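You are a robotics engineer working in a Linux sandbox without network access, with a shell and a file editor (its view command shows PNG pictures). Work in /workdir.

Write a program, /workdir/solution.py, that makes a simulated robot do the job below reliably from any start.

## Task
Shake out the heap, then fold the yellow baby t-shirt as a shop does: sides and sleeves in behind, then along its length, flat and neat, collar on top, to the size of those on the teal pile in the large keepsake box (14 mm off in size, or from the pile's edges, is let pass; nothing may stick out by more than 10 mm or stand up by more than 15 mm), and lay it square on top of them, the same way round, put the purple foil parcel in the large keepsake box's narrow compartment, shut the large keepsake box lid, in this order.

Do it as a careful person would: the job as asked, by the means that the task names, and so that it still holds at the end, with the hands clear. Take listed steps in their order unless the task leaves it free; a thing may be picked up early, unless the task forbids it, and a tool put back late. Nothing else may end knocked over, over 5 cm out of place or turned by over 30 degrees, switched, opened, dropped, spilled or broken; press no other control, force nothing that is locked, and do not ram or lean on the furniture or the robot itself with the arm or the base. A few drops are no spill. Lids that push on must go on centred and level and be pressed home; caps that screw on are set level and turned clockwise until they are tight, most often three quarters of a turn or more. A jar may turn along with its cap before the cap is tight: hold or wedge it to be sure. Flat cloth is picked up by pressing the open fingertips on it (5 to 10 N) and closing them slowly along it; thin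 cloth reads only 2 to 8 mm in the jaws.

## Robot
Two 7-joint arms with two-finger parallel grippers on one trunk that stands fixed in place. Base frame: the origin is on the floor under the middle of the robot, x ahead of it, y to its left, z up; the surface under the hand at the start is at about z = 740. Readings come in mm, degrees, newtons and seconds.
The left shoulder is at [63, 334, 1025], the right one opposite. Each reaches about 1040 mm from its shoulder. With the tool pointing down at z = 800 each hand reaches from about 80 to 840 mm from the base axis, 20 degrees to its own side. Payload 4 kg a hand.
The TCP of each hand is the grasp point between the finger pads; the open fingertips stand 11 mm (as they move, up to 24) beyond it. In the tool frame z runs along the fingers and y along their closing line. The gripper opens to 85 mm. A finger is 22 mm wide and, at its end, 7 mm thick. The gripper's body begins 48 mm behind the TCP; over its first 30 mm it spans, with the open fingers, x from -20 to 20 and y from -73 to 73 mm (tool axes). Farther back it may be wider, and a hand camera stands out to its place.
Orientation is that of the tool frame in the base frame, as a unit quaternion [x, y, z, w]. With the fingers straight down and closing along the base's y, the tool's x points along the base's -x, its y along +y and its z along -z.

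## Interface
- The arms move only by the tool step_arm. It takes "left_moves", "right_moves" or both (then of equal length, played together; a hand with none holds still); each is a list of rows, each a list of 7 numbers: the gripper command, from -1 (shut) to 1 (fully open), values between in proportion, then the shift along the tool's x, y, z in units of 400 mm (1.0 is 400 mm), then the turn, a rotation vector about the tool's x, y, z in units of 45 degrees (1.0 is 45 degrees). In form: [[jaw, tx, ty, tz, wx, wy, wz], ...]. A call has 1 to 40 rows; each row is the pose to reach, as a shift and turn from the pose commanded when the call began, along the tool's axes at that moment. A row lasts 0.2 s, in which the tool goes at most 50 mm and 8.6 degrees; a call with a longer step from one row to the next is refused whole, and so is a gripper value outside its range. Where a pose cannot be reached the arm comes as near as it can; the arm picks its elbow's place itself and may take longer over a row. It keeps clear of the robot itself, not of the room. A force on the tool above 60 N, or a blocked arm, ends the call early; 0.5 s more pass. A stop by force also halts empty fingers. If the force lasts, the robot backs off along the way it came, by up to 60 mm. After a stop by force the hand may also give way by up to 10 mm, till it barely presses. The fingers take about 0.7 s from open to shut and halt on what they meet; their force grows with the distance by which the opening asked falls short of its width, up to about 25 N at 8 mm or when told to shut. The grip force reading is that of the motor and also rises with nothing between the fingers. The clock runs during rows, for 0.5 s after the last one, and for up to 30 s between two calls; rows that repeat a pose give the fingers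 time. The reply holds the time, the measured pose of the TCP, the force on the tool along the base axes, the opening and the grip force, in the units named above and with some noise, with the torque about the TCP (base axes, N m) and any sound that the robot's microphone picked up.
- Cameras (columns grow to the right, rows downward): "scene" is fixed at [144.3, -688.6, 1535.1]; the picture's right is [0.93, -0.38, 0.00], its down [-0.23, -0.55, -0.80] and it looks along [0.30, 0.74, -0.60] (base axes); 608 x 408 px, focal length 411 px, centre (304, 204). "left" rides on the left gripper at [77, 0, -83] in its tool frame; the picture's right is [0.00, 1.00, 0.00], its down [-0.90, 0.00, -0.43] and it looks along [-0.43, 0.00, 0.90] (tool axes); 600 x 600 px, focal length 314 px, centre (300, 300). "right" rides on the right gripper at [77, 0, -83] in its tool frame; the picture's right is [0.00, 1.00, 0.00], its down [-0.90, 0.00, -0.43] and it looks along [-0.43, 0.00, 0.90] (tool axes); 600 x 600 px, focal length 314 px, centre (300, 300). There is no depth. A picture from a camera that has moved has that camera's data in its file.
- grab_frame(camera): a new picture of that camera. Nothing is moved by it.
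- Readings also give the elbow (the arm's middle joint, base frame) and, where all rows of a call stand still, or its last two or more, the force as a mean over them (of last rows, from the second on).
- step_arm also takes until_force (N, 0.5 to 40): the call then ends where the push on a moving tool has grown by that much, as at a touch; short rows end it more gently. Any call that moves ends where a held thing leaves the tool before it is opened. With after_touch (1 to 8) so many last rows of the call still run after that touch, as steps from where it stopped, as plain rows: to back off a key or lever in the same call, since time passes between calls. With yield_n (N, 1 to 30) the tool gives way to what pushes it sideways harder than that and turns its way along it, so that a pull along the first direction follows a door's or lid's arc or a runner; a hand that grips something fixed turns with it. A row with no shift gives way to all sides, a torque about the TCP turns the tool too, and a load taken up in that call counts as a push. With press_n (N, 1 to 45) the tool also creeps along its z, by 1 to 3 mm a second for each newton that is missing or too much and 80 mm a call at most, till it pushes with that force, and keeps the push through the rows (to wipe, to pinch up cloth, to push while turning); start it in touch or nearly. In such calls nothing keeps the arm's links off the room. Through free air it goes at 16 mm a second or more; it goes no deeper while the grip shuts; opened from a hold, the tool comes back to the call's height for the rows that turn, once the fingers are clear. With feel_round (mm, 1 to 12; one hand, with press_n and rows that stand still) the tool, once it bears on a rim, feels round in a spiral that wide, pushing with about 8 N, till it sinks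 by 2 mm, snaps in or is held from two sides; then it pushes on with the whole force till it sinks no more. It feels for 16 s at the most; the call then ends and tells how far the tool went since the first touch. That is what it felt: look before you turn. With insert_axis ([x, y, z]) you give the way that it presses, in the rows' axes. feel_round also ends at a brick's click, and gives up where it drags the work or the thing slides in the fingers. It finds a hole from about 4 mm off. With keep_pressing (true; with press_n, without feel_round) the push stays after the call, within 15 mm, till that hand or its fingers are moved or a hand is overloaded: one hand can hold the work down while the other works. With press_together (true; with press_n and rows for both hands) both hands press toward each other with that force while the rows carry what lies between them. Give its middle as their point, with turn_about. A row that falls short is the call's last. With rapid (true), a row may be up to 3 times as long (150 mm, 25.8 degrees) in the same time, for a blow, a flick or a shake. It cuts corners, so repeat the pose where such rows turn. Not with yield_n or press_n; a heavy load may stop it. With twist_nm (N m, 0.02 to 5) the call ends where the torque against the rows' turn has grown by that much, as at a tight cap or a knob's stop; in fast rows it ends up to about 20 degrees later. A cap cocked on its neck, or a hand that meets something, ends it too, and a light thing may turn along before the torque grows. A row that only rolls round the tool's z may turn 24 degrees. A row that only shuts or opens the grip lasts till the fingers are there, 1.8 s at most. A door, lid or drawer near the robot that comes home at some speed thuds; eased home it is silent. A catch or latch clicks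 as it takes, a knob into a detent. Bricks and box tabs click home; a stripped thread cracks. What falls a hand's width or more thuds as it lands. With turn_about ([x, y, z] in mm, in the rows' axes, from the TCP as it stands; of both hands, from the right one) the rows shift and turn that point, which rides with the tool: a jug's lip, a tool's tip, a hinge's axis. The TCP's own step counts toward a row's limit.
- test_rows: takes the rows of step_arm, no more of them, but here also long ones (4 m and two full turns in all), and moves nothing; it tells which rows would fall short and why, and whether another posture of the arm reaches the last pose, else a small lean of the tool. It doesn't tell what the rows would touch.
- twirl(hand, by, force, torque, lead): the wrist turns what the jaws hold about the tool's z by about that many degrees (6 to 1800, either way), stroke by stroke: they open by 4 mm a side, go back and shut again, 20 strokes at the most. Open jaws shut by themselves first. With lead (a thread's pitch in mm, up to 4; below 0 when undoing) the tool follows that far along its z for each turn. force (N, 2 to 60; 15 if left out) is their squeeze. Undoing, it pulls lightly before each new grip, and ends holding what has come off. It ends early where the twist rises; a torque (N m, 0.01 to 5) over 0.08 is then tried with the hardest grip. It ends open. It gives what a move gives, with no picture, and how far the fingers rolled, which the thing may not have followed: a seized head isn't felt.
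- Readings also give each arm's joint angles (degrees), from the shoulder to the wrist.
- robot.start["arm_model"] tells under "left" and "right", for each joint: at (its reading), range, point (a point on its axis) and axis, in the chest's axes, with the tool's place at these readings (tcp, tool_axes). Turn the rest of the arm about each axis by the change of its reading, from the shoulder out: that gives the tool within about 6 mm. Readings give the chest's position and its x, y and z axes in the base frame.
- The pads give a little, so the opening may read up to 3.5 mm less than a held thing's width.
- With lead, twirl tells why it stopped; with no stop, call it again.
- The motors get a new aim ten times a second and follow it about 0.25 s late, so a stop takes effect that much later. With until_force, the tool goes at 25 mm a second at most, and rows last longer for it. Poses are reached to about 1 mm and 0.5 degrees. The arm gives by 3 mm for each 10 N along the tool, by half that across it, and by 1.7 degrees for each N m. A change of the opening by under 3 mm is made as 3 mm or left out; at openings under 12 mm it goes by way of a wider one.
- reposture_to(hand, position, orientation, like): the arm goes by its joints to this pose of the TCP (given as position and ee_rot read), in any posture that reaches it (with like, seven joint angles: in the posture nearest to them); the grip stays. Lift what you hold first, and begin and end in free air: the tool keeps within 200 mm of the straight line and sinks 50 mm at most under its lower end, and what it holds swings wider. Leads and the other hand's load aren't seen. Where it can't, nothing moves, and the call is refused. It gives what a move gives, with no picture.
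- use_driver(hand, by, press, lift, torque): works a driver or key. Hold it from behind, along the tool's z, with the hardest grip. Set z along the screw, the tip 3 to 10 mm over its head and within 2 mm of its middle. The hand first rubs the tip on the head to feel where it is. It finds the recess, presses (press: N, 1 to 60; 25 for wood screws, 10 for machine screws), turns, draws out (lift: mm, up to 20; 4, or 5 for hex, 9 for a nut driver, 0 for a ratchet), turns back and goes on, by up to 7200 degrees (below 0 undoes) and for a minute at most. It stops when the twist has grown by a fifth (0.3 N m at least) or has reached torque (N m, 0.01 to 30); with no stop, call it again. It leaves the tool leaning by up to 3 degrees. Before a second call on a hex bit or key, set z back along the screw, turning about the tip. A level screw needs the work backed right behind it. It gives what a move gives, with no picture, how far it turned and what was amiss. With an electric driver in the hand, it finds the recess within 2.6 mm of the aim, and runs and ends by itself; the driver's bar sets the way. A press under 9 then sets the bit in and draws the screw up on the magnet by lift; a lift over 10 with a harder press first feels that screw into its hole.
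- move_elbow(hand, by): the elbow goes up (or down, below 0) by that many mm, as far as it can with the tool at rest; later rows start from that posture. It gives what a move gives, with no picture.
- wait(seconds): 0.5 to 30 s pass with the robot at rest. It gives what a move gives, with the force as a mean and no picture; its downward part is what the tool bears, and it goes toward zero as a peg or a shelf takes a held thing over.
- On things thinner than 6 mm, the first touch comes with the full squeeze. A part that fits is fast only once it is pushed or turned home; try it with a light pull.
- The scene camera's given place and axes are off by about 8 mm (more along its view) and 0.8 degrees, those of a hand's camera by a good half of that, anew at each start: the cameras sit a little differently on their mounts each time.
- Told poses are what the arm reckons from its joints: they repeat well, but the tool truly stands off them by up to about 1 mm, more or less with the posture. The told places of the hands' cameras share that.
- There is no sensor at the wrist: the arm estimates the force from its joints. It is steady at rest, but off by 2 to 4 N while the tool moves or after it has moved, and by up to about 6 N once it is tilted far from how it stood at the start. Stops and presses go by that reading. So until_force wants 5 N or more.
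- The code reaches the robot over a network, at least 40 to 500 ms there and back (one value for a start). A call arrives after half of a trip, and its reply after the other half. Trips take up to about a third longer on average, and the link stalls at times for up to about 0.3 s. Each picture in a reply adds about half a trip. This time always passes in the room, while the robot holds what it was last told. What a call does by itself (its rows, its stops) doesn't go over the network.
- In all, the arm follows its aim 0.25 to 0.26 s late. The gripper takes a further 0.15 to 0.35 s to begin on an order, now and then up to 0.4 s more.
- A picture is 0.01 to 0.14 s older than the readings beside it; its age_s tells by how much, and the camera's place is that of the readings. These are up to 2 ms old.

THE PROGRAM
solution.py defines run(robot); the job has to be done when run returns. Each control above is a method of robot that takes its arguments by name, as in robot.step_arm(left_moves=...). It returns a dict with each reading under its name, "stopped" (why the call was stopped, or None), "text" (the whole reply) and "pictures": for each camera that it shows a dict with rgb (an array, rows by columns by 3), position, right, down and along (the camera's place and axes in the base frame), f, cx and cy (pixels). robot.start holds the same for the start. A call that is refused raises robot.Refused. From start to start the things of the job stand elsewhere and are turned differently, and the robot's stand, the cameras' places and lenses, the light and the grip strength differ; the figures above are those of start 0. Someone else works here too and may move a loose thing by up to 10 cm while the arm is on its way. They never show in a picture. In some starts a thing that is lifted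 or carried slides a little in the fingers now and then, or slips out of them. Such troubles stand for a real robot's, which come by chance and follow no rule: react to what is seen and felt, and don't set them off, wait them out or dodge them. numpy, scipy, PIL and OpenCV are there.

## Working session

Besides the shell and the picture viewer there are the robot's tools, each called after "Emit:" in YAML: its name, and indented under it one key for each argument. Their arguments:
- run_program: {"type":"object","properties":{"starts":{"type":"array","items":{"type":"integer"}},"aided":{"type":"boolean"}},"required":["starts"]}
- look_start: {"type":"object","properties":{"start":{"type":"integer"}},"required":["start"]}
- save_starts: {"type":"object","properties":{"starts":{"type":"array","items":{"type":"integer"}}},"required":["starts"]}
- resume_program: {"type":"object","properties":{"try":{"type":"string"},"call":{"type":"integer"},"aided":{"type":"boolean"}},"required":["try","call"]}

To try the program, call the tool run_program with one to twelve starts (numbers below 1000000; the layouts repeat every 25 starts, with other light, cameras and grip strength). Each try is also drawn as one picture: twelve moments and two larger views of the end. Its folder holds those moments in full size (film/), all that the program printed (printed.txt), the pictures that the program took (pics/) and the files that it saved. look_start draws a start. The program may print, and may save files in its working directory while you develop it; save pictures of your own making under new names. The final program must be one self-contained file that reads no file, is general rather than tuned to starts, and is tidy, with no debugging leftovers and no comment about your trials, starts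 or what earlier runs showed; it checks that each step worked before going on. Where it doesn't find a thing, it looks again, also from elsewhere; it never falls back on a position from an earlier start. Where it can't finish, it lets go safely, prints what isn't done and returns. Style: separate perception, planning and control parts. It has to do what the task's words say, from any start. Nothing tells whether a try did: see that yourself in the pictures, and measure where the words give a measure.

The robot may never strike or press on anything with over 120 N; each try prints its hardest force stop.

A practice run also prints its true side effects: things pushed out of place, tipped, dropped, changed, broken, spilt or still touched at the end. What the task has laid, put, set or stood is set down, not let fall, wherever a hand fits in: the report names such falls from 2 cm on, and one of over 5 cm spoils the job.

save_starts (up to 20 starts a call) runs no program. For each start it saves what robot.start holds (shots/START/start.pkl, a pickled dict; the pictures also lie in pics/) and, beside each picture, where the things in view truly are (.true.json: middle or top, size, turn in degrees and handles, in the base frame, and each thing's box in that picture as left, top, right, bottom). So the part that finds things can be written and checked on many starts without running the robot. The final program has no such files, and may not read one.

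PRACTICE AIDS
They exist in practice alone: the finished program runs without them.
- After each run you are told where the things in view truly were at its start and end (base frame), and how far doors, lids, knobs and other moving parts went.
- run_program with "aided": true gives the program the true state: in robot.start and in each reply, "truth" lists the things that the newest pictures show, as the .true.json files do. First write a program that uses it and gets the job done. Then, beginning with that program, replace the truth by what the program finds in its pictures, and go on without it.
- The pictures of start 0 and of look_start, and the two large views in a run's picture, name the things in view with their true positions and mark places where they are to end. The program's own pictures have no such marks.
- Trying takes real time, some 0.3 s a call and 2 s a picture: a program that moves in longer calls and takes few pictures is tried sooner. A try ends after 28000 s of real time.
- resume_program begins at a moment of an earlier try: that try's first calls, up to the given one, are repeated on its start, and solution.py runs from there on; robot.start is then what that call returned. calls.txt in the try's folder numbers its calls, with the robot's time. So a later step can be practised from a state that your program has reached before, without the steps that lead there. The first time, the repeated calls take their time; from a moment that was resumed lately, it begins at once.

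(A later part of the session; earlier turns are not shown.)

```bash
cd /workdir/dev; cat vlib.py; echo ------; cat vr.py; echo ------; cat tail.py; echo -----; cat mk.sh mkr.sh; echo ----; cat relief.py; cat ed.py
```

```text
def up(k, **a): FOLD[k].update(a)
def stereo(job, hand, target, yaw):
    for s in (-1, 1): job.inspect(hand, target, 300., heading(yaw + 90.) * .18 * s - UP, yaw)
def scene(job): job.hands.robot.r.grab_frame(camera='scene')
def pile_F(self, frame, inset=12., v=54., opening=44., height=3., release=(30., 10., 3.), snap=True,
           steps=((20., 270., 15.), (75., 190., 20.), (65., 160., 20.), (-10., 100., 15.), (-60., 45., 15.), (-68., 20., 15.)),
           lift=((-16., 50.), (-80., 170.), (-80., 320.))):
    footprint = self.shirt_outline()
    fold = extreme(footprint, frame, 1., 0.)[0]
    frame = Frame(frame.at(0., 0., height), frame.yaw)
    options = self.planner.pair_options(frame, [(fold - inset, v)])
    for hand, (runs, costs) in options.items():
        laying = [turned(runs, self.pile.at(u, SIDE[hand] * v, h), wrap(self.pile.yaw - frame.yaw), lean * heading(self.pile.yaw)) for u, h, lean in steps]
        options[hand] = np.concatenate([runs, *laying], 1), costs
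    self.furnish(hollow=True)
    grips = self.take_cloth(options, opening)
    ways = {hand: [shifted(run[0], frame.axes.T @ (u, 0., h)) for u, h in lift] + list(run[1:]) for hand, run in grips.items()}
    n = len(lift); cuts = (0, n, n + 2, n + 4, 99) if snap else (0, 99)
    for a, b in zip(cuts, cuts[1:]):
        self.hands.carry({h: w[a:b] for h, w in ways.items()}, (0., 0., 0., 8., 12., 12.), 32.)
        if snap: scene(self)
    self.hands.release(HANDS, release[0], -release[1] * heading(self.pile.yaw) + release[2] * UP, 90.)
    self.furnish(); self.box_view()
def pile_O(self, frame, inset=25., v=45., opening=44., height=0., release=(28., 14., 3.), snap=True, lean0=0., single=None, anchor=False,
           steps=((-150., 255., 5.), (-80., 185., 5.), (-45., 135., 10.), (10., 88., 20.), (56., 42., 25.), (66., 22., 25.)),
           lift=((25., 60.), (100., 160.), (130., 290.))):
    footprint = self.shirt_outline()
    top = np.mean([extreme(footprint, frame, -1., .25 * side)[0] for side in (1, -1)])
    frame = Frame(frame.at(top, 0., height), frame.yaw)
    options = self.planner.pair_options(frame, [(inset, v)])
    if single: options = {single: options[single]}
    for hand, (runs, costs) in options.items():
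        laying = [turned(runs, self.pile.at(u, SIDE[hand] * v, h), wrap(self.pile.yaw - frame.yaw), lean * heading(self.pile.yaw)) for u, h, lean in steps]
        costs = costs + (wrap(runs[:, 0, 3] - frame.yaw - 90., 180.) / 10.) ** 2
        runs[:, 0, 4:] += lean0 * frame.axes[0, :2]
        options[hand] = np.concatenate([runs, *laying], 1), costs
    self.furnish(hollow=True)
    grips = self.take_cloth(options, opening, frame.axes[0] if anchor else None)
    ways = {hand: [shifted(run[0], frame.axes.T @ (u, 0., h)) for u, h in lift] + list(run[1:]) for hand, run in grips.items()}
    n = len(lift); cuts = (0, n + 2, n + 3, n + 4, 99) if snap else (0, 99)
    for a, b in zip(cuts, cuts[1:]):
        self.hands.carry({h: w[a:b] for h, w in ways.items()}, (0., 0., 0., 8., 12., 12.), 32.)
        if snap: scene(self)
    self.hands.release(list(grips), release[0], release[1] * heading(self.pile.yaw) + release[2] * UP, 90.)
    self.furnish(); self.box_view()
def pat(job, frame, spots, force=14., opening=60., hand='right', top=55., roll=0.):
    job.furnish(hollow=True)
    job.send(hand, pose(frame.at(*spots[0], top + 30.), frame.yaw + roll), opening)
    for u, v in spots:
        at = job.planner.arms[hand].unwound(pose(frame.at(u, v, top), frame.yaw + roll))
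        job.hands.follow({hand: [shifted(at, -25. * UP)] if 0 else [at]}); job.hands.follow({hand: [shifted(at, (25. - top) * UP)]}, 15.)
        job.hands.touch_down(hand, 32., force); job.hands.follow({hand: [at]})
    job.hands.follow({hand: [shifted(at, 40. * UP)]}); job.furnish()
def stroke(job, frame, way, opening=36., roll=90., hand='left'):
    options = {hand: job.planner.grip_options(hand, [frame.at(*p) for p in way], [frame.yaw + roll, frame.yaw + roll + 180.], 20., 20.)}
    run = job.planner.choose(options, opening)[0][hand]
    job.send(hand, shifted(run[0], 25. * UP), opening)
    job.hands.follow({hand: [*run, shifted(run[-1], 50. * UP)]}, 12.)
def pats(job, frame, spots, opening=44., roll=0., hand='left', low=3.):
    options = {hand: job.planner.grip_options(hand, [frame.at(*p) for p in spots], [frame.yaw + roll, frame.yaw + roll + 180.], 45., 20.)}
    run = job.planner.choose(options, opening)[0][hand]
    job.send(hand, shifted(run[0], 55. * UP), opening)
    job.hands.follow({hand: [shifted(p, h * UP) for p in run for h in (48., 14., low, low, 48.)]}, 25.)
def lane_stereo(job, frame, u): stereo(job, 'left', frame.at(u, 0.), frame.yaw)
def fold_M(self, frame, footprint, v=50., inset=8., opening=34., bite=48., reach=38., press=-.5, lean0=5., release=(24., 42., 0.), snap=True,
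           steps=((-150., 225., 5.), (-135., 172., 5.), (-58., 128., 12.), (3., 74., 20.), (34., 34., 25.), (42., 17., 25.))):
    u = np.mean([extreme(footprint, frame, 1., .3 * side)[0] for side in (1, -1)]) - inset
    options = self.planner.pair_options(frame, [(u, v), (bite, v)])
    for hand, (runs, costs) in options.items():
        laying = [turned(runs[:, :1], self.pile.at(a, SIDE[hand] * v, h), wrap(self.pile.yaw - frame.yaw), lean * heading(self.pile.yaw)) for a, h, lean in steps]
        costs = costs + (wrap(runs[:, 0, 3] - frame.yaw - 90., 180.) / 10.) ** 2
        runs[:, 1, 4:] += lean0 * frame.axes[0, :2]
        options[hand] = np.concatenate([runs, *laying], 1), costs
    self.furnish(hollow=True)
    grips = self.take_cloth(options, opening)
    arcs = {hand: flip_arc(run[0], run[1], 28., 0.) for hand, run in grips.items()}
    self.hands.carry(arcs, (0., 0., 0., 0., 12., 12.), 32.)
    self.hands.gather({hand: run[1] for hand, run in grips.items()}, -frame.axes[0], reach, press)
    self.hands.carry({hand: [shifted(run[1], frame.axes.T @ (a, 0., h)) for a, h in ((15., 45.), (62., 95.))] for hand, run in grips.items()}, (0., 0., 0., 8., 12., 12.), 32.)
    for h in HANDS: self.hands.look(h)
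    ways = {hand: [shifted(run[1], frame.axes.T @ (a, 0., h)) for a, h in ((110., 160.), (110., 280.))] + list(run[2:]) for hand, run in grips.items()}
    cuts = (0, 4, 5, 6, 99) if snap else (0, 99)
    for a, b in zip(cuts, cuts[1:]):
        self.hands.carry({h: w[a:b] for h, w in ways.items()}, (0., 0., 0., 8., 12., 12.), 32.)
        if snap: scene(self)
    self.hands.release(HANDS, release[0], release[1] * heading(self.pile.yaw) + release[2] * UP, 90.)
    self.furnish(); self.box_view()
------
def resumed(job):
    fp = job.shirt_outline(); frame = strip_frame(fp, Frame(job.lane.at(55., 0.), job.lane.yaw))
    fold_M(job, frame, fp, press=3., lean0=7., reach=40.)
    stereo(job, 'right', job.pile.at(0., 0., 20.), job.pile.yaw)
------


# ---------------------------------------------------------------- dev only
import os, re, sys, time, pickle, traceback
np.set_printoptions(precision=1, suppress=True, linewidth=250)
START = int(re.search(r'start(\d+)', os.getcwd()).group(1))
REC = []
def log(*a):
    with open('log.txt', 'a') as f: f.write(' '.join(str(x) for x in a) + '\n')
def where():
    f = sys._getframe(); names = []
    while f:
        if isinstance(f.f_locals.get('self'), Job) and f.f_code.co_name[0] != '<': names.append(f.f_code.co_name)
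        f = f.f_back
    return names
class Proxy:
    def __init__(s, r): s.r = r; s.start = r.start; s.Refused = r.Refused; s.n = 0; s.t0 = time.time(); s.job = None; s.t = 0
    def __getattr__(s, name):
        def call(**k):
            s.n += 1; w = where()
            try: r = getattr(s.r, name)(**k)
            except s.Refused as e:
                log(s.n, 'REFUSED', name, w, e); s.n -= 1; raise
            head = '%d [%.0f|%.0f] %s' % (s.n, r.get('t', s.t), time.time() - s.t0, '<'.join(w[:3])); J = s.job
            if name == 'grab_frame':
                T = {t['name']: t for t in r.get('truth', [])}; c = k['camera']
                import copy
                REC.append(dict(n=s.n, cam=c, where=w, truth=T, mount=J.hands.mount[c].copy(),
                                state={a: (lambda v: (v.origin, v.yaw) if isinstance(v, Frame) else v)(getattr(J, a)) for a in ('table', 'bounds', 'box', 'pile', 'parcel', 'shirt', 'lane')},
                                pose=dict(J.hands.pose)))
                pickle.dump(REC, open('rec.pkl', 'wb')); log(head, 'PIC', c)
            else:
                s.t = r['t']; out = []
                for h in HANDS:
                    if h + '_moves' in k or k.get('hand') == h or name == 'wait':
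                        R = Rotation.from_quat(r[h + '_ee_rot']).as_matrix(); x = pose_of(np.array(r[h + '_position']) + TIP * R[:, 2], R)
                        e = np.array(r[h + '_elbow']) - J.planner.arms[h].links(x, R)[0]
                        out.append('%s%s F%s w%.1f el%.0f q%s g%.1f' % (h[0], x, np.array(r[h + '_ft_force']), r[h + '_gripper_width'], length(e), np.array(r[h + '_joint angles']).round().astype(int), r[h + '_grip_force']))
                notes = [l for l in r['text'].split('\n') if re.search('reach|sound|short|left the|heard|clear of', l)]
                log(head, name[:4], len(k.get('left_moves', k.get('right_moves', []))), *out, 'STOP ' + str(r['stopped']) if r['stopped'] else '', *['!! ' + l for l in notes])
            return r
        return call
def run(robot):
    P = Proxy(robot); job = P.job = Job(P)
    for step in variant(job):
        try: getattr(job, step)()
        except Exception as e:
            log('FAILED', step, traceback.format_exc()); print('FAILED', step, repr(e)[:100])
            if step == 'survey': return
            try:
                job.hands.set_jaws(HANDS, 60.); job.hands.follow({h: [shifted(job.hands.pose[h], 60 * UP)] for h in HANDS}); job.furnish()
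            except Exception: pass

_old_put = Job.put_down_cloth
def _put(self):
    log('SETBACK', repr(sys.exc_info()[1])[:160], [x.name for x in traceback.extract_tb(sys.exc_info()[2])] if sys.exc_info()[2] else ''); return _old_put(self)
Job.put_down_cloth = _put
-----
#!/bin/bash
# usage: mk.sh variantfile
cd /workdir/dev && cat tail.py $1 > /tmp/tail_all.py && python3 build.py /tmp/tail_all.py && python3 -m py_compile /workdir/solution.py && echo built
cd /workdir/dev; cat res_state.py vlib.py vr.py > /tmp/vr.py; ./mk.sh /tmp/vr.py
----
from rr import *
def relief(pictures,frame,half=(115,115),heights=np.arange(-8.,66.,1.5),step=1.25,win=4.):
    c=Chart(frame,*half,step); G=[np.log(p.rgb[...,:2].mean(2)+8) for p in pictures]
    G=[cv2.GaussianBlur(g,(0,0),.7)-cv2.GaussianBlur(g,(0,0),3.) for g in G]; G=[g/np.sqrt(cv2.GaussianBlur(g*g,(0,0),3.)+1e-5) for g in G]
    M=[shirt_mask(p) for p in pictures]; S=[];Y=[]
    for h in heights:
        A=[p.sample(g,c.points+h*UP) for p,g in zip(pictures,G)]
        S.append(cv2.GaussianBlur(sum(a*b for a,b in combinations(A,2)),(0,0),win)/(len(A)*(len(A)-1)/2)); Y.append(np.min([p.sample(m,c.points+h*UP) for p,m in zip(pictures,M)],0))
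    S=np.array(S); Y=np.array(Y)>.5; S=np.where(Y,S,-1); k=S.argmax(0)
    return c,heights[k],S.max(0)
def draw(c,H,Q,rect=None,k=2):
    im=cv2.applyColorMap((H.clip(0,50)/50*255).astype(np.uint8),cv2.COLORMAP_JET); im[Q<.25]=0
    im=cv2.resize(im.transpose(1,0,2)[::-1,::-1].copy(),None,fx=k,fy=k,interpolation=cv2.INTER_NEAREST); m=np.array(im.shape[1::-1])/2; s=k/c.step
    if rect: cv2.rectangle(im,tuple((m-np.array([81.5,89])*s).astype(int)),tuple((m+np.array([81.5,89])*s).astype(int)),(255,255,255),1)
    return im
def table(c,H,Q,n=16):
    for i in range(H.shape[1]-n//2,0,-n): print('%5d'%c.u[0,i],' '.join('%2d'%H[j,i] if Q[j,i]>.25 else ' .' for j in range(H.shape[0]-n//4,0,-n//2)))
if __name__=='__main__':
    R=Run(int(sys.argv[1])); rs=[r for r in R.rec if r['cam']=='right'][-2:]; P=R.st(rs[0],'pile')
    c,H,Q=relief([R.pic(r) for r in rs],P); table(c,H,Q,12); cv2.imwrite('/workdir/view/a.png',draw(c,H,Q,True))
class Ed:
    def __init__(s,k):
        import glob; s.f=glob.glob(f'/workdir/src/p{k}_*.py')[0]; s.t=open(s.f).read()
    def rep(s,a,b):
        assert s.t.count(a)==1,(s.t.count(a),a[:70]); s.t=s.t.replace(a,b); return s
    def fn(s,name,new):
        """replace a def/class (any indent) by new text"""
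        import re
        m=re.search(r'^( *)(def|class) '+name+r'\b',s.t,re.M); ind=m[1]
        e=re.search(r'\n\n+(?= {0,%d}\S)'%len(ind),s.t[m.start():]); end=m.start()+e.start() if e else len(s.t)-1
        new=new.strip('\n')
        if not new: s.t=s.t[:m.start()]+s.t[m.start()+e.end():] if e else s.t[:m.start()].rstrip()+'\n'
        else: s.t=s.t[:m.start()]+new+s.t[end:]
        return s
    def save(s): open(s.f,'w').write(s.t)
```

```bash
cd /workdir; sed -n 283,292p src/p2_plan.py; cd dev; cat rr.py; echo ----; cat dry.py; echo ----; cat fake.py; echo ----; cat lg.py; echo ---; cat t28.py; echo ---; cat t29.py; echo ---; cat mkres.py; cat build.py; ls ../runs
```

```text
        x = np.zeros(free.sum())
        leeway = leeways(x[None])[0]
        ends = leeway[0] if free[:, -1].any() else np.minimum(leeway[0], np.maximum(leeway[-1], 0.))
        if len(x) and np.any(leeway < self.WANTED - 5.):
            x = least_squares(lambda x: residuals(x[None])[0], x, slopes, bounds=(-2.5, 2.5), max_nfev=14, ftol=.02).x
            leeway = leeways(x[None])[0]
        return bent(x[None])[0], (np.minimum(ends - 1., 10.) - leeway).max()

    def route(self, now, goals, openings):
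        """Free ways for empty hands from where they are to their goals."""
import sys,glob,pickle,numpy as np,cv2,os
sys.path.insert(0,'/workdir/dev')
import build
from S import *
from geo import loadpic
from mont import montage
from show import topview
np.set_printoptions(precision=1,suppress=True,linewidth=220)
SH='yellow baby t-shirt'
class Run:
    def __init__(s,n,k='*'):
        s.n=n; s.dir=sorted(glob.glob(f'/workdir/runs/{k}_start{n}'))[-1]; s.rec=pickle.load(open(s.dir+'/rec.pkl','rb'))
        fs=sorted((f for f in glob.glob(s.dir+'/pics/*.png') if '/000_' not in f and 'scene' not in f),key=lambda f:int(os.path.basename(f).split('_')[0]))
        fs=fs[1:] if len(fs)==len(s.rec)+1 else fs
        for r,f in zip(s.rec,fs): r['file']=f
    def file(s,r): return r['file']
    def pic(s,r): return Picture(loadpic(s.file(r)),r['mount'])
    def sel(s,*names): return [r for r in s.rec if all(n in r['where'] for n in names)]
    def st(s,r,k):
        v=r['state'][k]; return Frame(*v) if k in('box','pile','parcel','lane') and v is not None else v
    def fp(s,r):
        p=s.pic(r); a=(s.st(r,'bounds'),s.st(r,'box')); m=locate_shirt([p],s.st(r,'table'),*a); return Footprint([p],m,*a)
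def starts(k): return sorted(int(d.split('start')[1]) for d in glob.glob(f'/workdir/runs/{k:03d}_start*'))
----
"""kinematic dry run of the whole job with scripted perception"""
import build,sys,time,pickle,numpy as np,cv2,json
import S
from S import *
from kin import Kin
from geo import load
from scipy.spatial.transform import Rotation as Rot
np.set_printoptions(precision=0,suppress=True,linewidth=200)
EDGE=json.load(open('/workdir/dev/edges.json'))
class Fake:
    class Refused(Exception): pass
    def __init__(s,n):
        s.start,s.T=load(n); s.K={h:Kin(s.start,h) for h in HANDS}
        s.q={h:np.array(s.start[h+'_joint angles']) for h in HANDS}; s.w={h:85 for h in HANDS}; s.t=0; s.n=0
        s.p={h:np.array(s.start[h+'_position']) for h in HANDS}; s.R={h:Rot.from_quat(s.start[h+'_ee_rot']) for h in HANDS}
        s.issues=[]; s.job=None; s.held=3.; s.drift=0
    def reply(s,stopped=None):
        r=dict(t=s.t,stopped=stopped,text='')
        for h in HANDS:
            r.update({h+'_position':s.p[h].tolist(),h+'_ee_rot':s.R[h].as_quat().tolist(),h+'_gripper_width':max(s.w[h],s.held),h+'_joint angles':s.q[h].tolist(),h+'_elbow':s.K[h].fk(s.q[h])[2][3].tolist(),h+'_grip_force':10.})
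        return r
    def where(s):
        f=sys._getframe(); names=[]
        while f:
            if f.f_code.co_filename.endswith('S.py') and isinstance(f.f_locals.get('self'),Job): names.append(f.f_code.co_name)
            f=f.f_back
        return '<'.join(names[:3])
    def step_arm(s,left_moves=None,right_moves=None,rapid=False,until_force=None):
        M={h:m for h,m in(('left',left_moves),('right',right_moves)) if m}; p0=dict(s.p); R0=dict(s.R); bad={}; worst=[99,99]
        n=len(next(iter(M.values()))); stopped=None
        if until_force: n=max(1,n-(7 if n<17 else 3)); stopped='touch'
        for i in range(n):
            B=[]
            for h,m in M.items():
                r=np.array(m[i]); p=p0[h]+R0[h].apply(r[1:4]*400); R=R0[h]*Rot.from_rotvec(r[4:]*45,degrees=True); f=3 if rapid else 1
                if np.linalg.norm(p-s.p[h])>50*f or np.degrees((s.R[h].inv()*R).magnitude())>8.6*f: bad['long']=(h,i,np.linalg.norm(p-s.p[h]).round(),np.degrees((s.R[h].inv()*R).magnitude()).round(1))
                q,ok=s.K[h].ik(p,R.as_matrix(),s.q[h],iters=12,margin=.5); s.p[h]=p; s.R[h]=R; s.w[h]=(r[0]+1)*42.5
                # pull the elbow back up, as the planner assumes
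                x=pose_of(p+TIP*R.apply([0,0,1]),R.as_matrix(),0.); arm=s.job.planner.arms[h]; e=arm.links(x,tool_axes(x))[0]
                _,_,P,A=s.K[h].fk(q); s.drift=max(s.drift,length(P[3]-e))
                if ELBOW:
                    Jm=np.vstack([np.cross(A,p-P).T/300,A.T]); null=np.linalg.svd(Jm)[2][-1]; de=np.cross(A[:3],P[3]-P[:3]).T@null[:3]
                    q=np.clip(q+np.degrees(np.clip(de@(e-P[3])/(de@de+300),-.08,.08))*null,s.K[h].lo+1,s.K[h].hi-1); q,ok=s.K[h].ik(p,R.as_matrix(),q,iters=8,margin=.5)
                s.q[h]=q
                if not ok: bad.setdefault('reach',(h,i,p.round(),q.round()))
            for h in HANDS:
                R=s.R[h].as_matrix(); x=pose_of(s.p[h]+TIP*R[:,2],R,0.); P=s.K[h].fk(s.q[h])[2]
                B.append(s.job.planner.arms[h].spheres(x,R,P[3],P[5],s.w[h]))
                if 'shut_lid'!=s.where()[:8]: worst[0]=min(worst[0],s.job.planner.room.clearance(*B[-1]))
                trunk=(length(B[-1][0][:-2,:2])-B[-1][1][:-2]-110)[B[-1][0][:-2,2]<1150]
                if len(trunk) and trunk.min()<0: bad['trunk']=(h,trunk.min().round())
            worst[1]=min(worst[1],Planner.gap(*B)); s.t+=.2
        s.t+=1; s.n+=1
        if worst[0]<6 and not(until_force or 'move_parcel' in s.where()): bad['room']=round(worst[0])
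        if worst[1]<5: bad['gap']=round(worst[1])
        if bad: s.issues.append((s.n,s.where(),bad))
        return s.reply(stopped)
    def reposture_to(s,hand,position,orientation,like):
        s.p[hand]=np.array(position); s.R[hand]=Rot.from_quat(orientation); s.q[hand],ok=s.K[hand].ik(s.p[hand],s.R[hand].as_matrix(),like); return s.reply()
    def move_elbow(s,hand,by): return s.reply()
    def wait(s,seconds): return s.reply()
    def grab_frame(s,camera):
        R=s.R[camera]; return dict(pictures={camera:dict(position=s.p[camera]+R.apply([77,0,-83]),right=R.apply([0,1,0]),down=R.apply([-.9,0,-.43]),along=R.apply([-.43,0,.9]),f=314,cx=300,cy=300)})
def poly_fp(pts,printed=0):
    F=Footprint.__new__(Footprint); pts=np.array(pts); F.chart=c=Chart(Frame(pts.mean(0),0.),360,360,1.)
    m=np.zeros(c.u.shape,np.uint8); cv2.fillPoly(m,[((pts-c.frame.origin)[:,:2]+360).astype(np.int32)],1); F.mask=m>0
    F.area=F.mask.sum(); F.cut_off=False; F.print_area=printed; F.middle=c.points[F.mask].mean(0); F.rim=resample(c.place(outline(F.mask)))
    F.depths=distance_transform_edt(F.mask)-distance_transform_edt(~F.mask); return F
FULL=[(12,0),(1,45),(31,98),(85,200),(135,170),(145,128),(355,128),(355,0)]; FOLDED=[(12,0),(1,45),(20,80),(355,80),(355,0)]; HALF=[(12,0),(1,45),(20,80),(180,80),(180,0)]
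def sym(l,r): return np.array(l+[(u,-v) for u,v in r[::-1]],float)
def dry(n):
    R=Fake(n); T=R.T; nar=T["large keepsake box's narrow compartment"]; a=nar['yaw']+90; box=Frame(np.array(nar['top'])+101*heading(a+90),a); box.origin[2]=740
    pc=T['purple foil parcel']; heap=np.r_[T['yellow baby t-shirt']['centre'][:2],740.]; J=R.job=Job(R); st=dict(k=0)
    S.find_table=lambda *a:(EDGE[n],1100,-1000,1100); S.locate_box=lambda *a:box; S.refine_box=lambda *a:box; S.find_pile=lambda *a:Frame(box.at(-3,32,44),box.yaw)
    S.find_parcel=lambda *a:J.parcel or Frame(np.r_[pc['centre'][:2],740.],pc['yaw']); S.locate_shirt=lambda *a:heap if J.shirt is None else J.shirt; S.calibrate_mount=lambda *a:np.zeros(6)
    S.hanging_tips=lambda p,g:[g+[45,50,-345]]
    def fp(*a):
        k=st['k']; st['k']+=1; L=J.lane; O=Frame(L.at(55,0),L.yaw)
        if k==0: return poly_fp([heap+d for d in ([-35,-95,0],[25,-105,0],[90,-50,0],[95,70,0],[0,85,0],[-70,80,0],[-60,-20,0])])
        if k==1: return poly_fp(L.at(*sym(*[[(70,0),(70,128),(290,128),(300,180),(350,175),(300,0)]]*2).T),300)
        return poly_fp(O.at(*[sym(FULL,FULL),sym(FULL,FULL),sym(FULL,FOLDED),sym(FULL,FOLDED),sym(FOLDED,FOLDED),sym(HALF,HALF)][k-2].T))
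    S.Footprint=fp
    t=time.time(); err=''
    try:
        for f in STEPS:
            R.held=38. if f=='stow_parcel' else 3.
            getattr(J,f)()
    except Setback as e:
        import traceback; err='FAIL %s @ %s'%(e,'>'.join(x.name for x in traceback.extract_tb(sys.exc_info()[2])[1:]))
    print(n,'lane',J.lane.origin,J.lane.yaw,'boxleft %.0f'%box.at(0,138)[1],'yaw %.0f'%wrap(box.yaw),'parcel',J.lane.local(np.array(pc['centre']))[:2],'calls',R.n,'t %.0f cpu %.0f drift %.0f'%(R.t,time.time()-t,R.drift),err,flush=True)
    for i in R.issues[:5]: print('    ',*i)
    return J,R
ELBOW=True; STEPS=['survey','stack_shirt','stow_parcel','shut_lid']
if __name__=='__main__':
    if sys.argv[1]!='all': STEPS=['survey']+sys.argv[1].split(',')
    for n in map(int,sys.argv[2:]): dry(n)
----
import sys,os,pickle,numpy as np
sys.path.insert(0,'/workdir/dev')
from kin import Kin
from scipy.spatial.transform import Rotation as Rot
class Fake:
    class Refused(Exception): pass
    def __init__(s,n,truth):
        s.start=pickle.load(open(f'/workdir/shots/{n%25}/start.pkl','rb')); s.K={h:Kin(s.start,h) for h in('left','right')}
        s.q={h:np.array(s.start[h+'_joint angles']) for h in s.K}; s.w={h:85 for h in s.K}; s.t=0; s.truth=truth; s.n=0
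        s.p={h:np.array(s.start[h+'_position']) for h in s.K}; s.R={h:Rot.from_quat(s.start[h+'_ee_rot']) for h in s.K}
        s.start['truth']=truth(0); s.mind=1e9
    def reply(s,text=''):
        r=dict(t=s.t,stopped=None,text=text)
        for h in s.K:
            r.update({h+'_position':s.p[h].tolist(),h+'_ee_rot':s.R[h].as_quat().tolist(),h+'_ft_force':[0,0,0],h+'_gripper_width':s.w[h],h+'_grip_force':0,h+'_joint angles':s.q[h].tolist()})
        return r
    def gap(s):
        pts=[]
        for h in s.K:
            p,R,P,A=s.K[h].fk(s.q[h]); S,E,W=P[1],P[3],P[5]; u=np.linspace(0,1,9)[:,None]; z=R[:,2]
            c=np.vstack([S+(E-S)*u,E+(W-E)*u,W+(p-70*z-W)*u,[p+R@[77,0,-83]],[p+10*z]]); pts.append((c,np.r_[[50]*9,[46]*9,[45]*9,25,15]))
        return (np.linalg.norm(pts[0][0][:,None]-pts[1][0],axis=2)-pts[0][1][:,None]-pts[1][1]).min()
    def step_arm(s,left_moves=None,right_moves=None,rapid=False,**k):
        M={h:m for h,m in(('left',left_moves),('right',right_moves)) if m}; p0=dict(s.p); R0=dict(s.R); g=1e9; bad=None
        for i in range(len(next(iter(M.values())))):
            for h,m in M.items():
                r=np.array(m[i]); p=p0[h]+R0[h].apply(r[1:4]*400); R=R0[h]*Rot.from_rotvec(r[4:]*45,degrees=True)
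                f=3 if rapid else 1
                if np.linalg.norm(p-s.p[h])>50*f or np.degrees((s.R[h].inv()*R).magnitude())>8.6*f: print('TOO LONG',h,i,p,s.p[h])
                s.q[h],ok=s.K[h].ik(p,R.as_matrix(),s.q[h],iters=12,margin=.5); s.p[h]=p; s.R[h]=R; s.w[h]=(r[0]+1)*42.5
                if not ok and bad is None: bad=(h,i,p.round(),s.q[h].round())
            g=min(g,s.gap()); s.t+=.2
        s.t+=1; s.n+=1
        if bad: print('  call',s.n,'UNREACHABLE',bad)
        if g<15: print('  call',s.n,'gap',round(g),s.p)
        return s.reply()
    def reposture_to(s,hand,position,orientation,like):
        s.q[hand]=np.array(like); s.p[hand]=np.array(position); s.R[hand]=Rot.from_quat(orientation); return s.reply()
    def grab_frame(s,camera):
        r=s.reply(); r['pictures']={camera:None}; r['truth']=s.truth(1); return r
----
import sys,glob,re
d=sorted(glob.glob(f'/workdir/runs/*_start{sys.argv[1]}'))[-1]; a,b=int(sys.argv[2]),int(sys.argv[3]); q=len(sys.argv)>4
for l in open(d+'/log.txt'):
    m=re.match(r'(\d+) ',l)
    if m and a<=int(m.group(1))<=b:
        l=re.sub(r'-?\d+\.\d*(?=[ \]])',lambda m:m.group(0) if 0 else '%g'%round(float(m.group(0)),1 if abs(float(m.group(0)))<10 or 730<float(m.group(0))<830 else 0),l)
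        l=re.sub(r' +',' ',l).replace('[ ','[').replace(' ]',']')
        if not q: l=re.sub(r' q\[[^\]]*\]','',l)
        l=re.sub(r'<[a-z_]+<[a-z_]+','',l)
        print(l.strip()[:330])
---
from rr import *
ims=[];labs=[]; N=int(sys.argv[1]); off=int(sys.argv[2])
for n in map(int,sys.argv[3:]):
    R=Run(n); L=R.st(R.rec[-1],'lane')
    rs=[r for r in R.sel('shirt_outline') if r['cam']=='left']; rs=rs[off:off+N]
    row=[topview(R.pic(r),L.at(225,0),235,2.)[0] for r in rs]; lab=['%d %d t%d'%(n,r['n'],r['truth'][SH]['top_z']-740 if SH in r['truth'] else 0) for r in rs]
    row=row+[np.zeros((235,235,3),np.uint8)]*(N-len(row)); ims+=row; labs+=lab+['']*(N-len(lab))
montage(ims,N,'/workdir/view/a.png',1,labs)
---
from rr import *
ims=[];labs=[]
for n in map(int,sys.argv[1:]):
    R=Run(n)
    for r in R.sel('lay_on_pile')+[r for r in R.rec if r['where']==['inspect','pile','stack_shirt']]:
        if 'measure_box' in r['where'] or r['cam']!='right': continue
        P=R.st(r,'pile'); c=Chart(Frame(P.origin+22*UP,P.yaw),130,130,.75); p=R.pic(r)
        im=p.sample(p.rgb,c.points).clip(0,255).astype(np.uint8)[...,::-1].transpose(1,0,2)[::-1,::-1].copy(); m=im.shape[0]/2
        cv2.rectangle(im,(int(m-81.5/.75),int(m-89/.75)),(int(m+81.5/.75),int(m+89/.75)),(255,0,0),1)
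        ims.append(im); labs.append('%d t%d'%(n,r['truth'][SH]['top_z']-784)); break
montage(ims,5,'/workdir/view/a.png',1,labs)
---
"""state literals for resuming: mkres.py try:call ... -> res_state.py"""
import sys,pickle,numpy as np
out={}
for a in sys.argv[1:]:
    t,c=a.split(':'); n=int(t.split('start')[1]); rec=[r for r in pickle.load(open(f'/workdir/runs/{t}/rec.pkl','rb')) if r['n']<=int(c)]
    st=pickle.load(open(f'/workdir/shots/{n%25}/start.pkl','rb'))
    out[n]=dict(state=rec[-1]['state'],mount={h:[r for r in rec if r['cam']==h][-1]['mount'] for h in('left','right')},model=st['arm_model'],chest=(st['chest position'],st['chest axes']))
    box=[r for r in pickle.load(open(f'/workdir/runs/{t}/rec.pkl','rb'))]
    out[n]['mount']={h:[r for r in box if r['cam']==h][-1]['mount'] for h in('left','right')}
open('/workdir/dev/res_state.py','w').write('RES = pickle.loads(%r)\n'%pickle.dumps(out)+'''
_run = run
def run(robot):
    R = RES[START]; s = dict(robot.start); print(sorted(s)[:40]) if 'arm_model' not in s and 0 else 0
    s.setdefault('arm_model', R['model']); s.setdefault('chest position', R['chest'][0]); s.setdefault('chest axes', R['chest'][1])
    P = Proxy(robot); P.start = s; job = P.job = Job(P)
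    for k, v in R['state'].items(): setattr(job, k, Frame(*v) if k in ('box', 'pile', 'parcel', 'lane') and v is not None else v)
    job.hands.mount = R['mount']; job.furnish()
    try: resumed(job)
    except Exception as e: log('FAILED', traceback.format_exc()); print('FAILED', repr(e)[:100])
''')
import glob,sys
parts=sorted(glob.glob('/workdir/src/p[0-9]*.py'))
src=''.join(open(p).read() for p in parts)
open('/workdir/dev/S.py','w').write(src)
if __name__=='__main__' and len(sys.argv)>1:
    extra=open(sys.argv[1]).read() if sys.argv[1]!='final' else ''
    open('/workdir/solution.py','w').write(src+extra)
003_start0
004_start17
004_start22
004_start4
004_start6
005_start104
005_start129
005_start154
005_start179
005_start204
005_start229
005_start254
005_start279
005_start29
005_start4
005_start54
005_start79
006_start122
006_start147
006_start172
006_start197
006_start222
006_start247
006_start272
006_start297
006_start322
006_start47
006_start72
006_start97
007_start347
007_start372
007_start397
007_start422
007_start447
007_start472
007_start497
007_start522
007_start547
007_start572
007_start597
007_start622
008_start397
009_start347
010_start1000
010_start1001
010_start1002
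010_start1003
010_start1004
010_start1005
010_start1006
010_start1007
010_start1008
010_start1009
010_start1010
010_start1011
011_start2000
011_start2003
011_start2005
011_start2007
011_start2008
011_start2011
011_start2012
011_start2014
011_start2016
011_start2019
011_start2022
011_start2023
012_start3003
012_start3033
012_start3067
012_start3093
012_start3101
012_start3135
012_start3170
012_start3177
012_start3204
012_start3234
012_start3263
012_start3296
013_start3033
014_start3135
015_start3033
016_start3033
017_start3033
018_start3033
019_start3033
020_start3033
021_start3033
022_start3033
```

```bash
cd /workdir/dev; python3 t28.py 8 0 3003 3033 3067 3093 3101 3135 2>&1 | tail -3; cp ../view/a.png ../view/b.png; python3 t28.py 8 0 3170 3177 3204 3234 3263 3296 2>&1 | tail -3; ls ../runs/022_start3033 ../runs/022_start3033/pics | head -40; cat ../runs/022_start3033/printed.txt | head
```

```text
../runs/022_start3033:
calls.txt
film
film.png
log.txt
pics
printed.txt
rec.pkl
solution.py

../runs/022_start3033/pics:
135_left.json
135_left.png
137_left.json
137_left.png
147_left.json
147_left.png
148_right.json
148_right.png
152_scene.json
152_scene.png
154_scene.json
154_scene.png
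157_scene.json
157_scene.png
160_scene.json
160_scene.png
163_right.json
163_right.png
165_right.json
165_right.png
167_right.json
167_right.png
```

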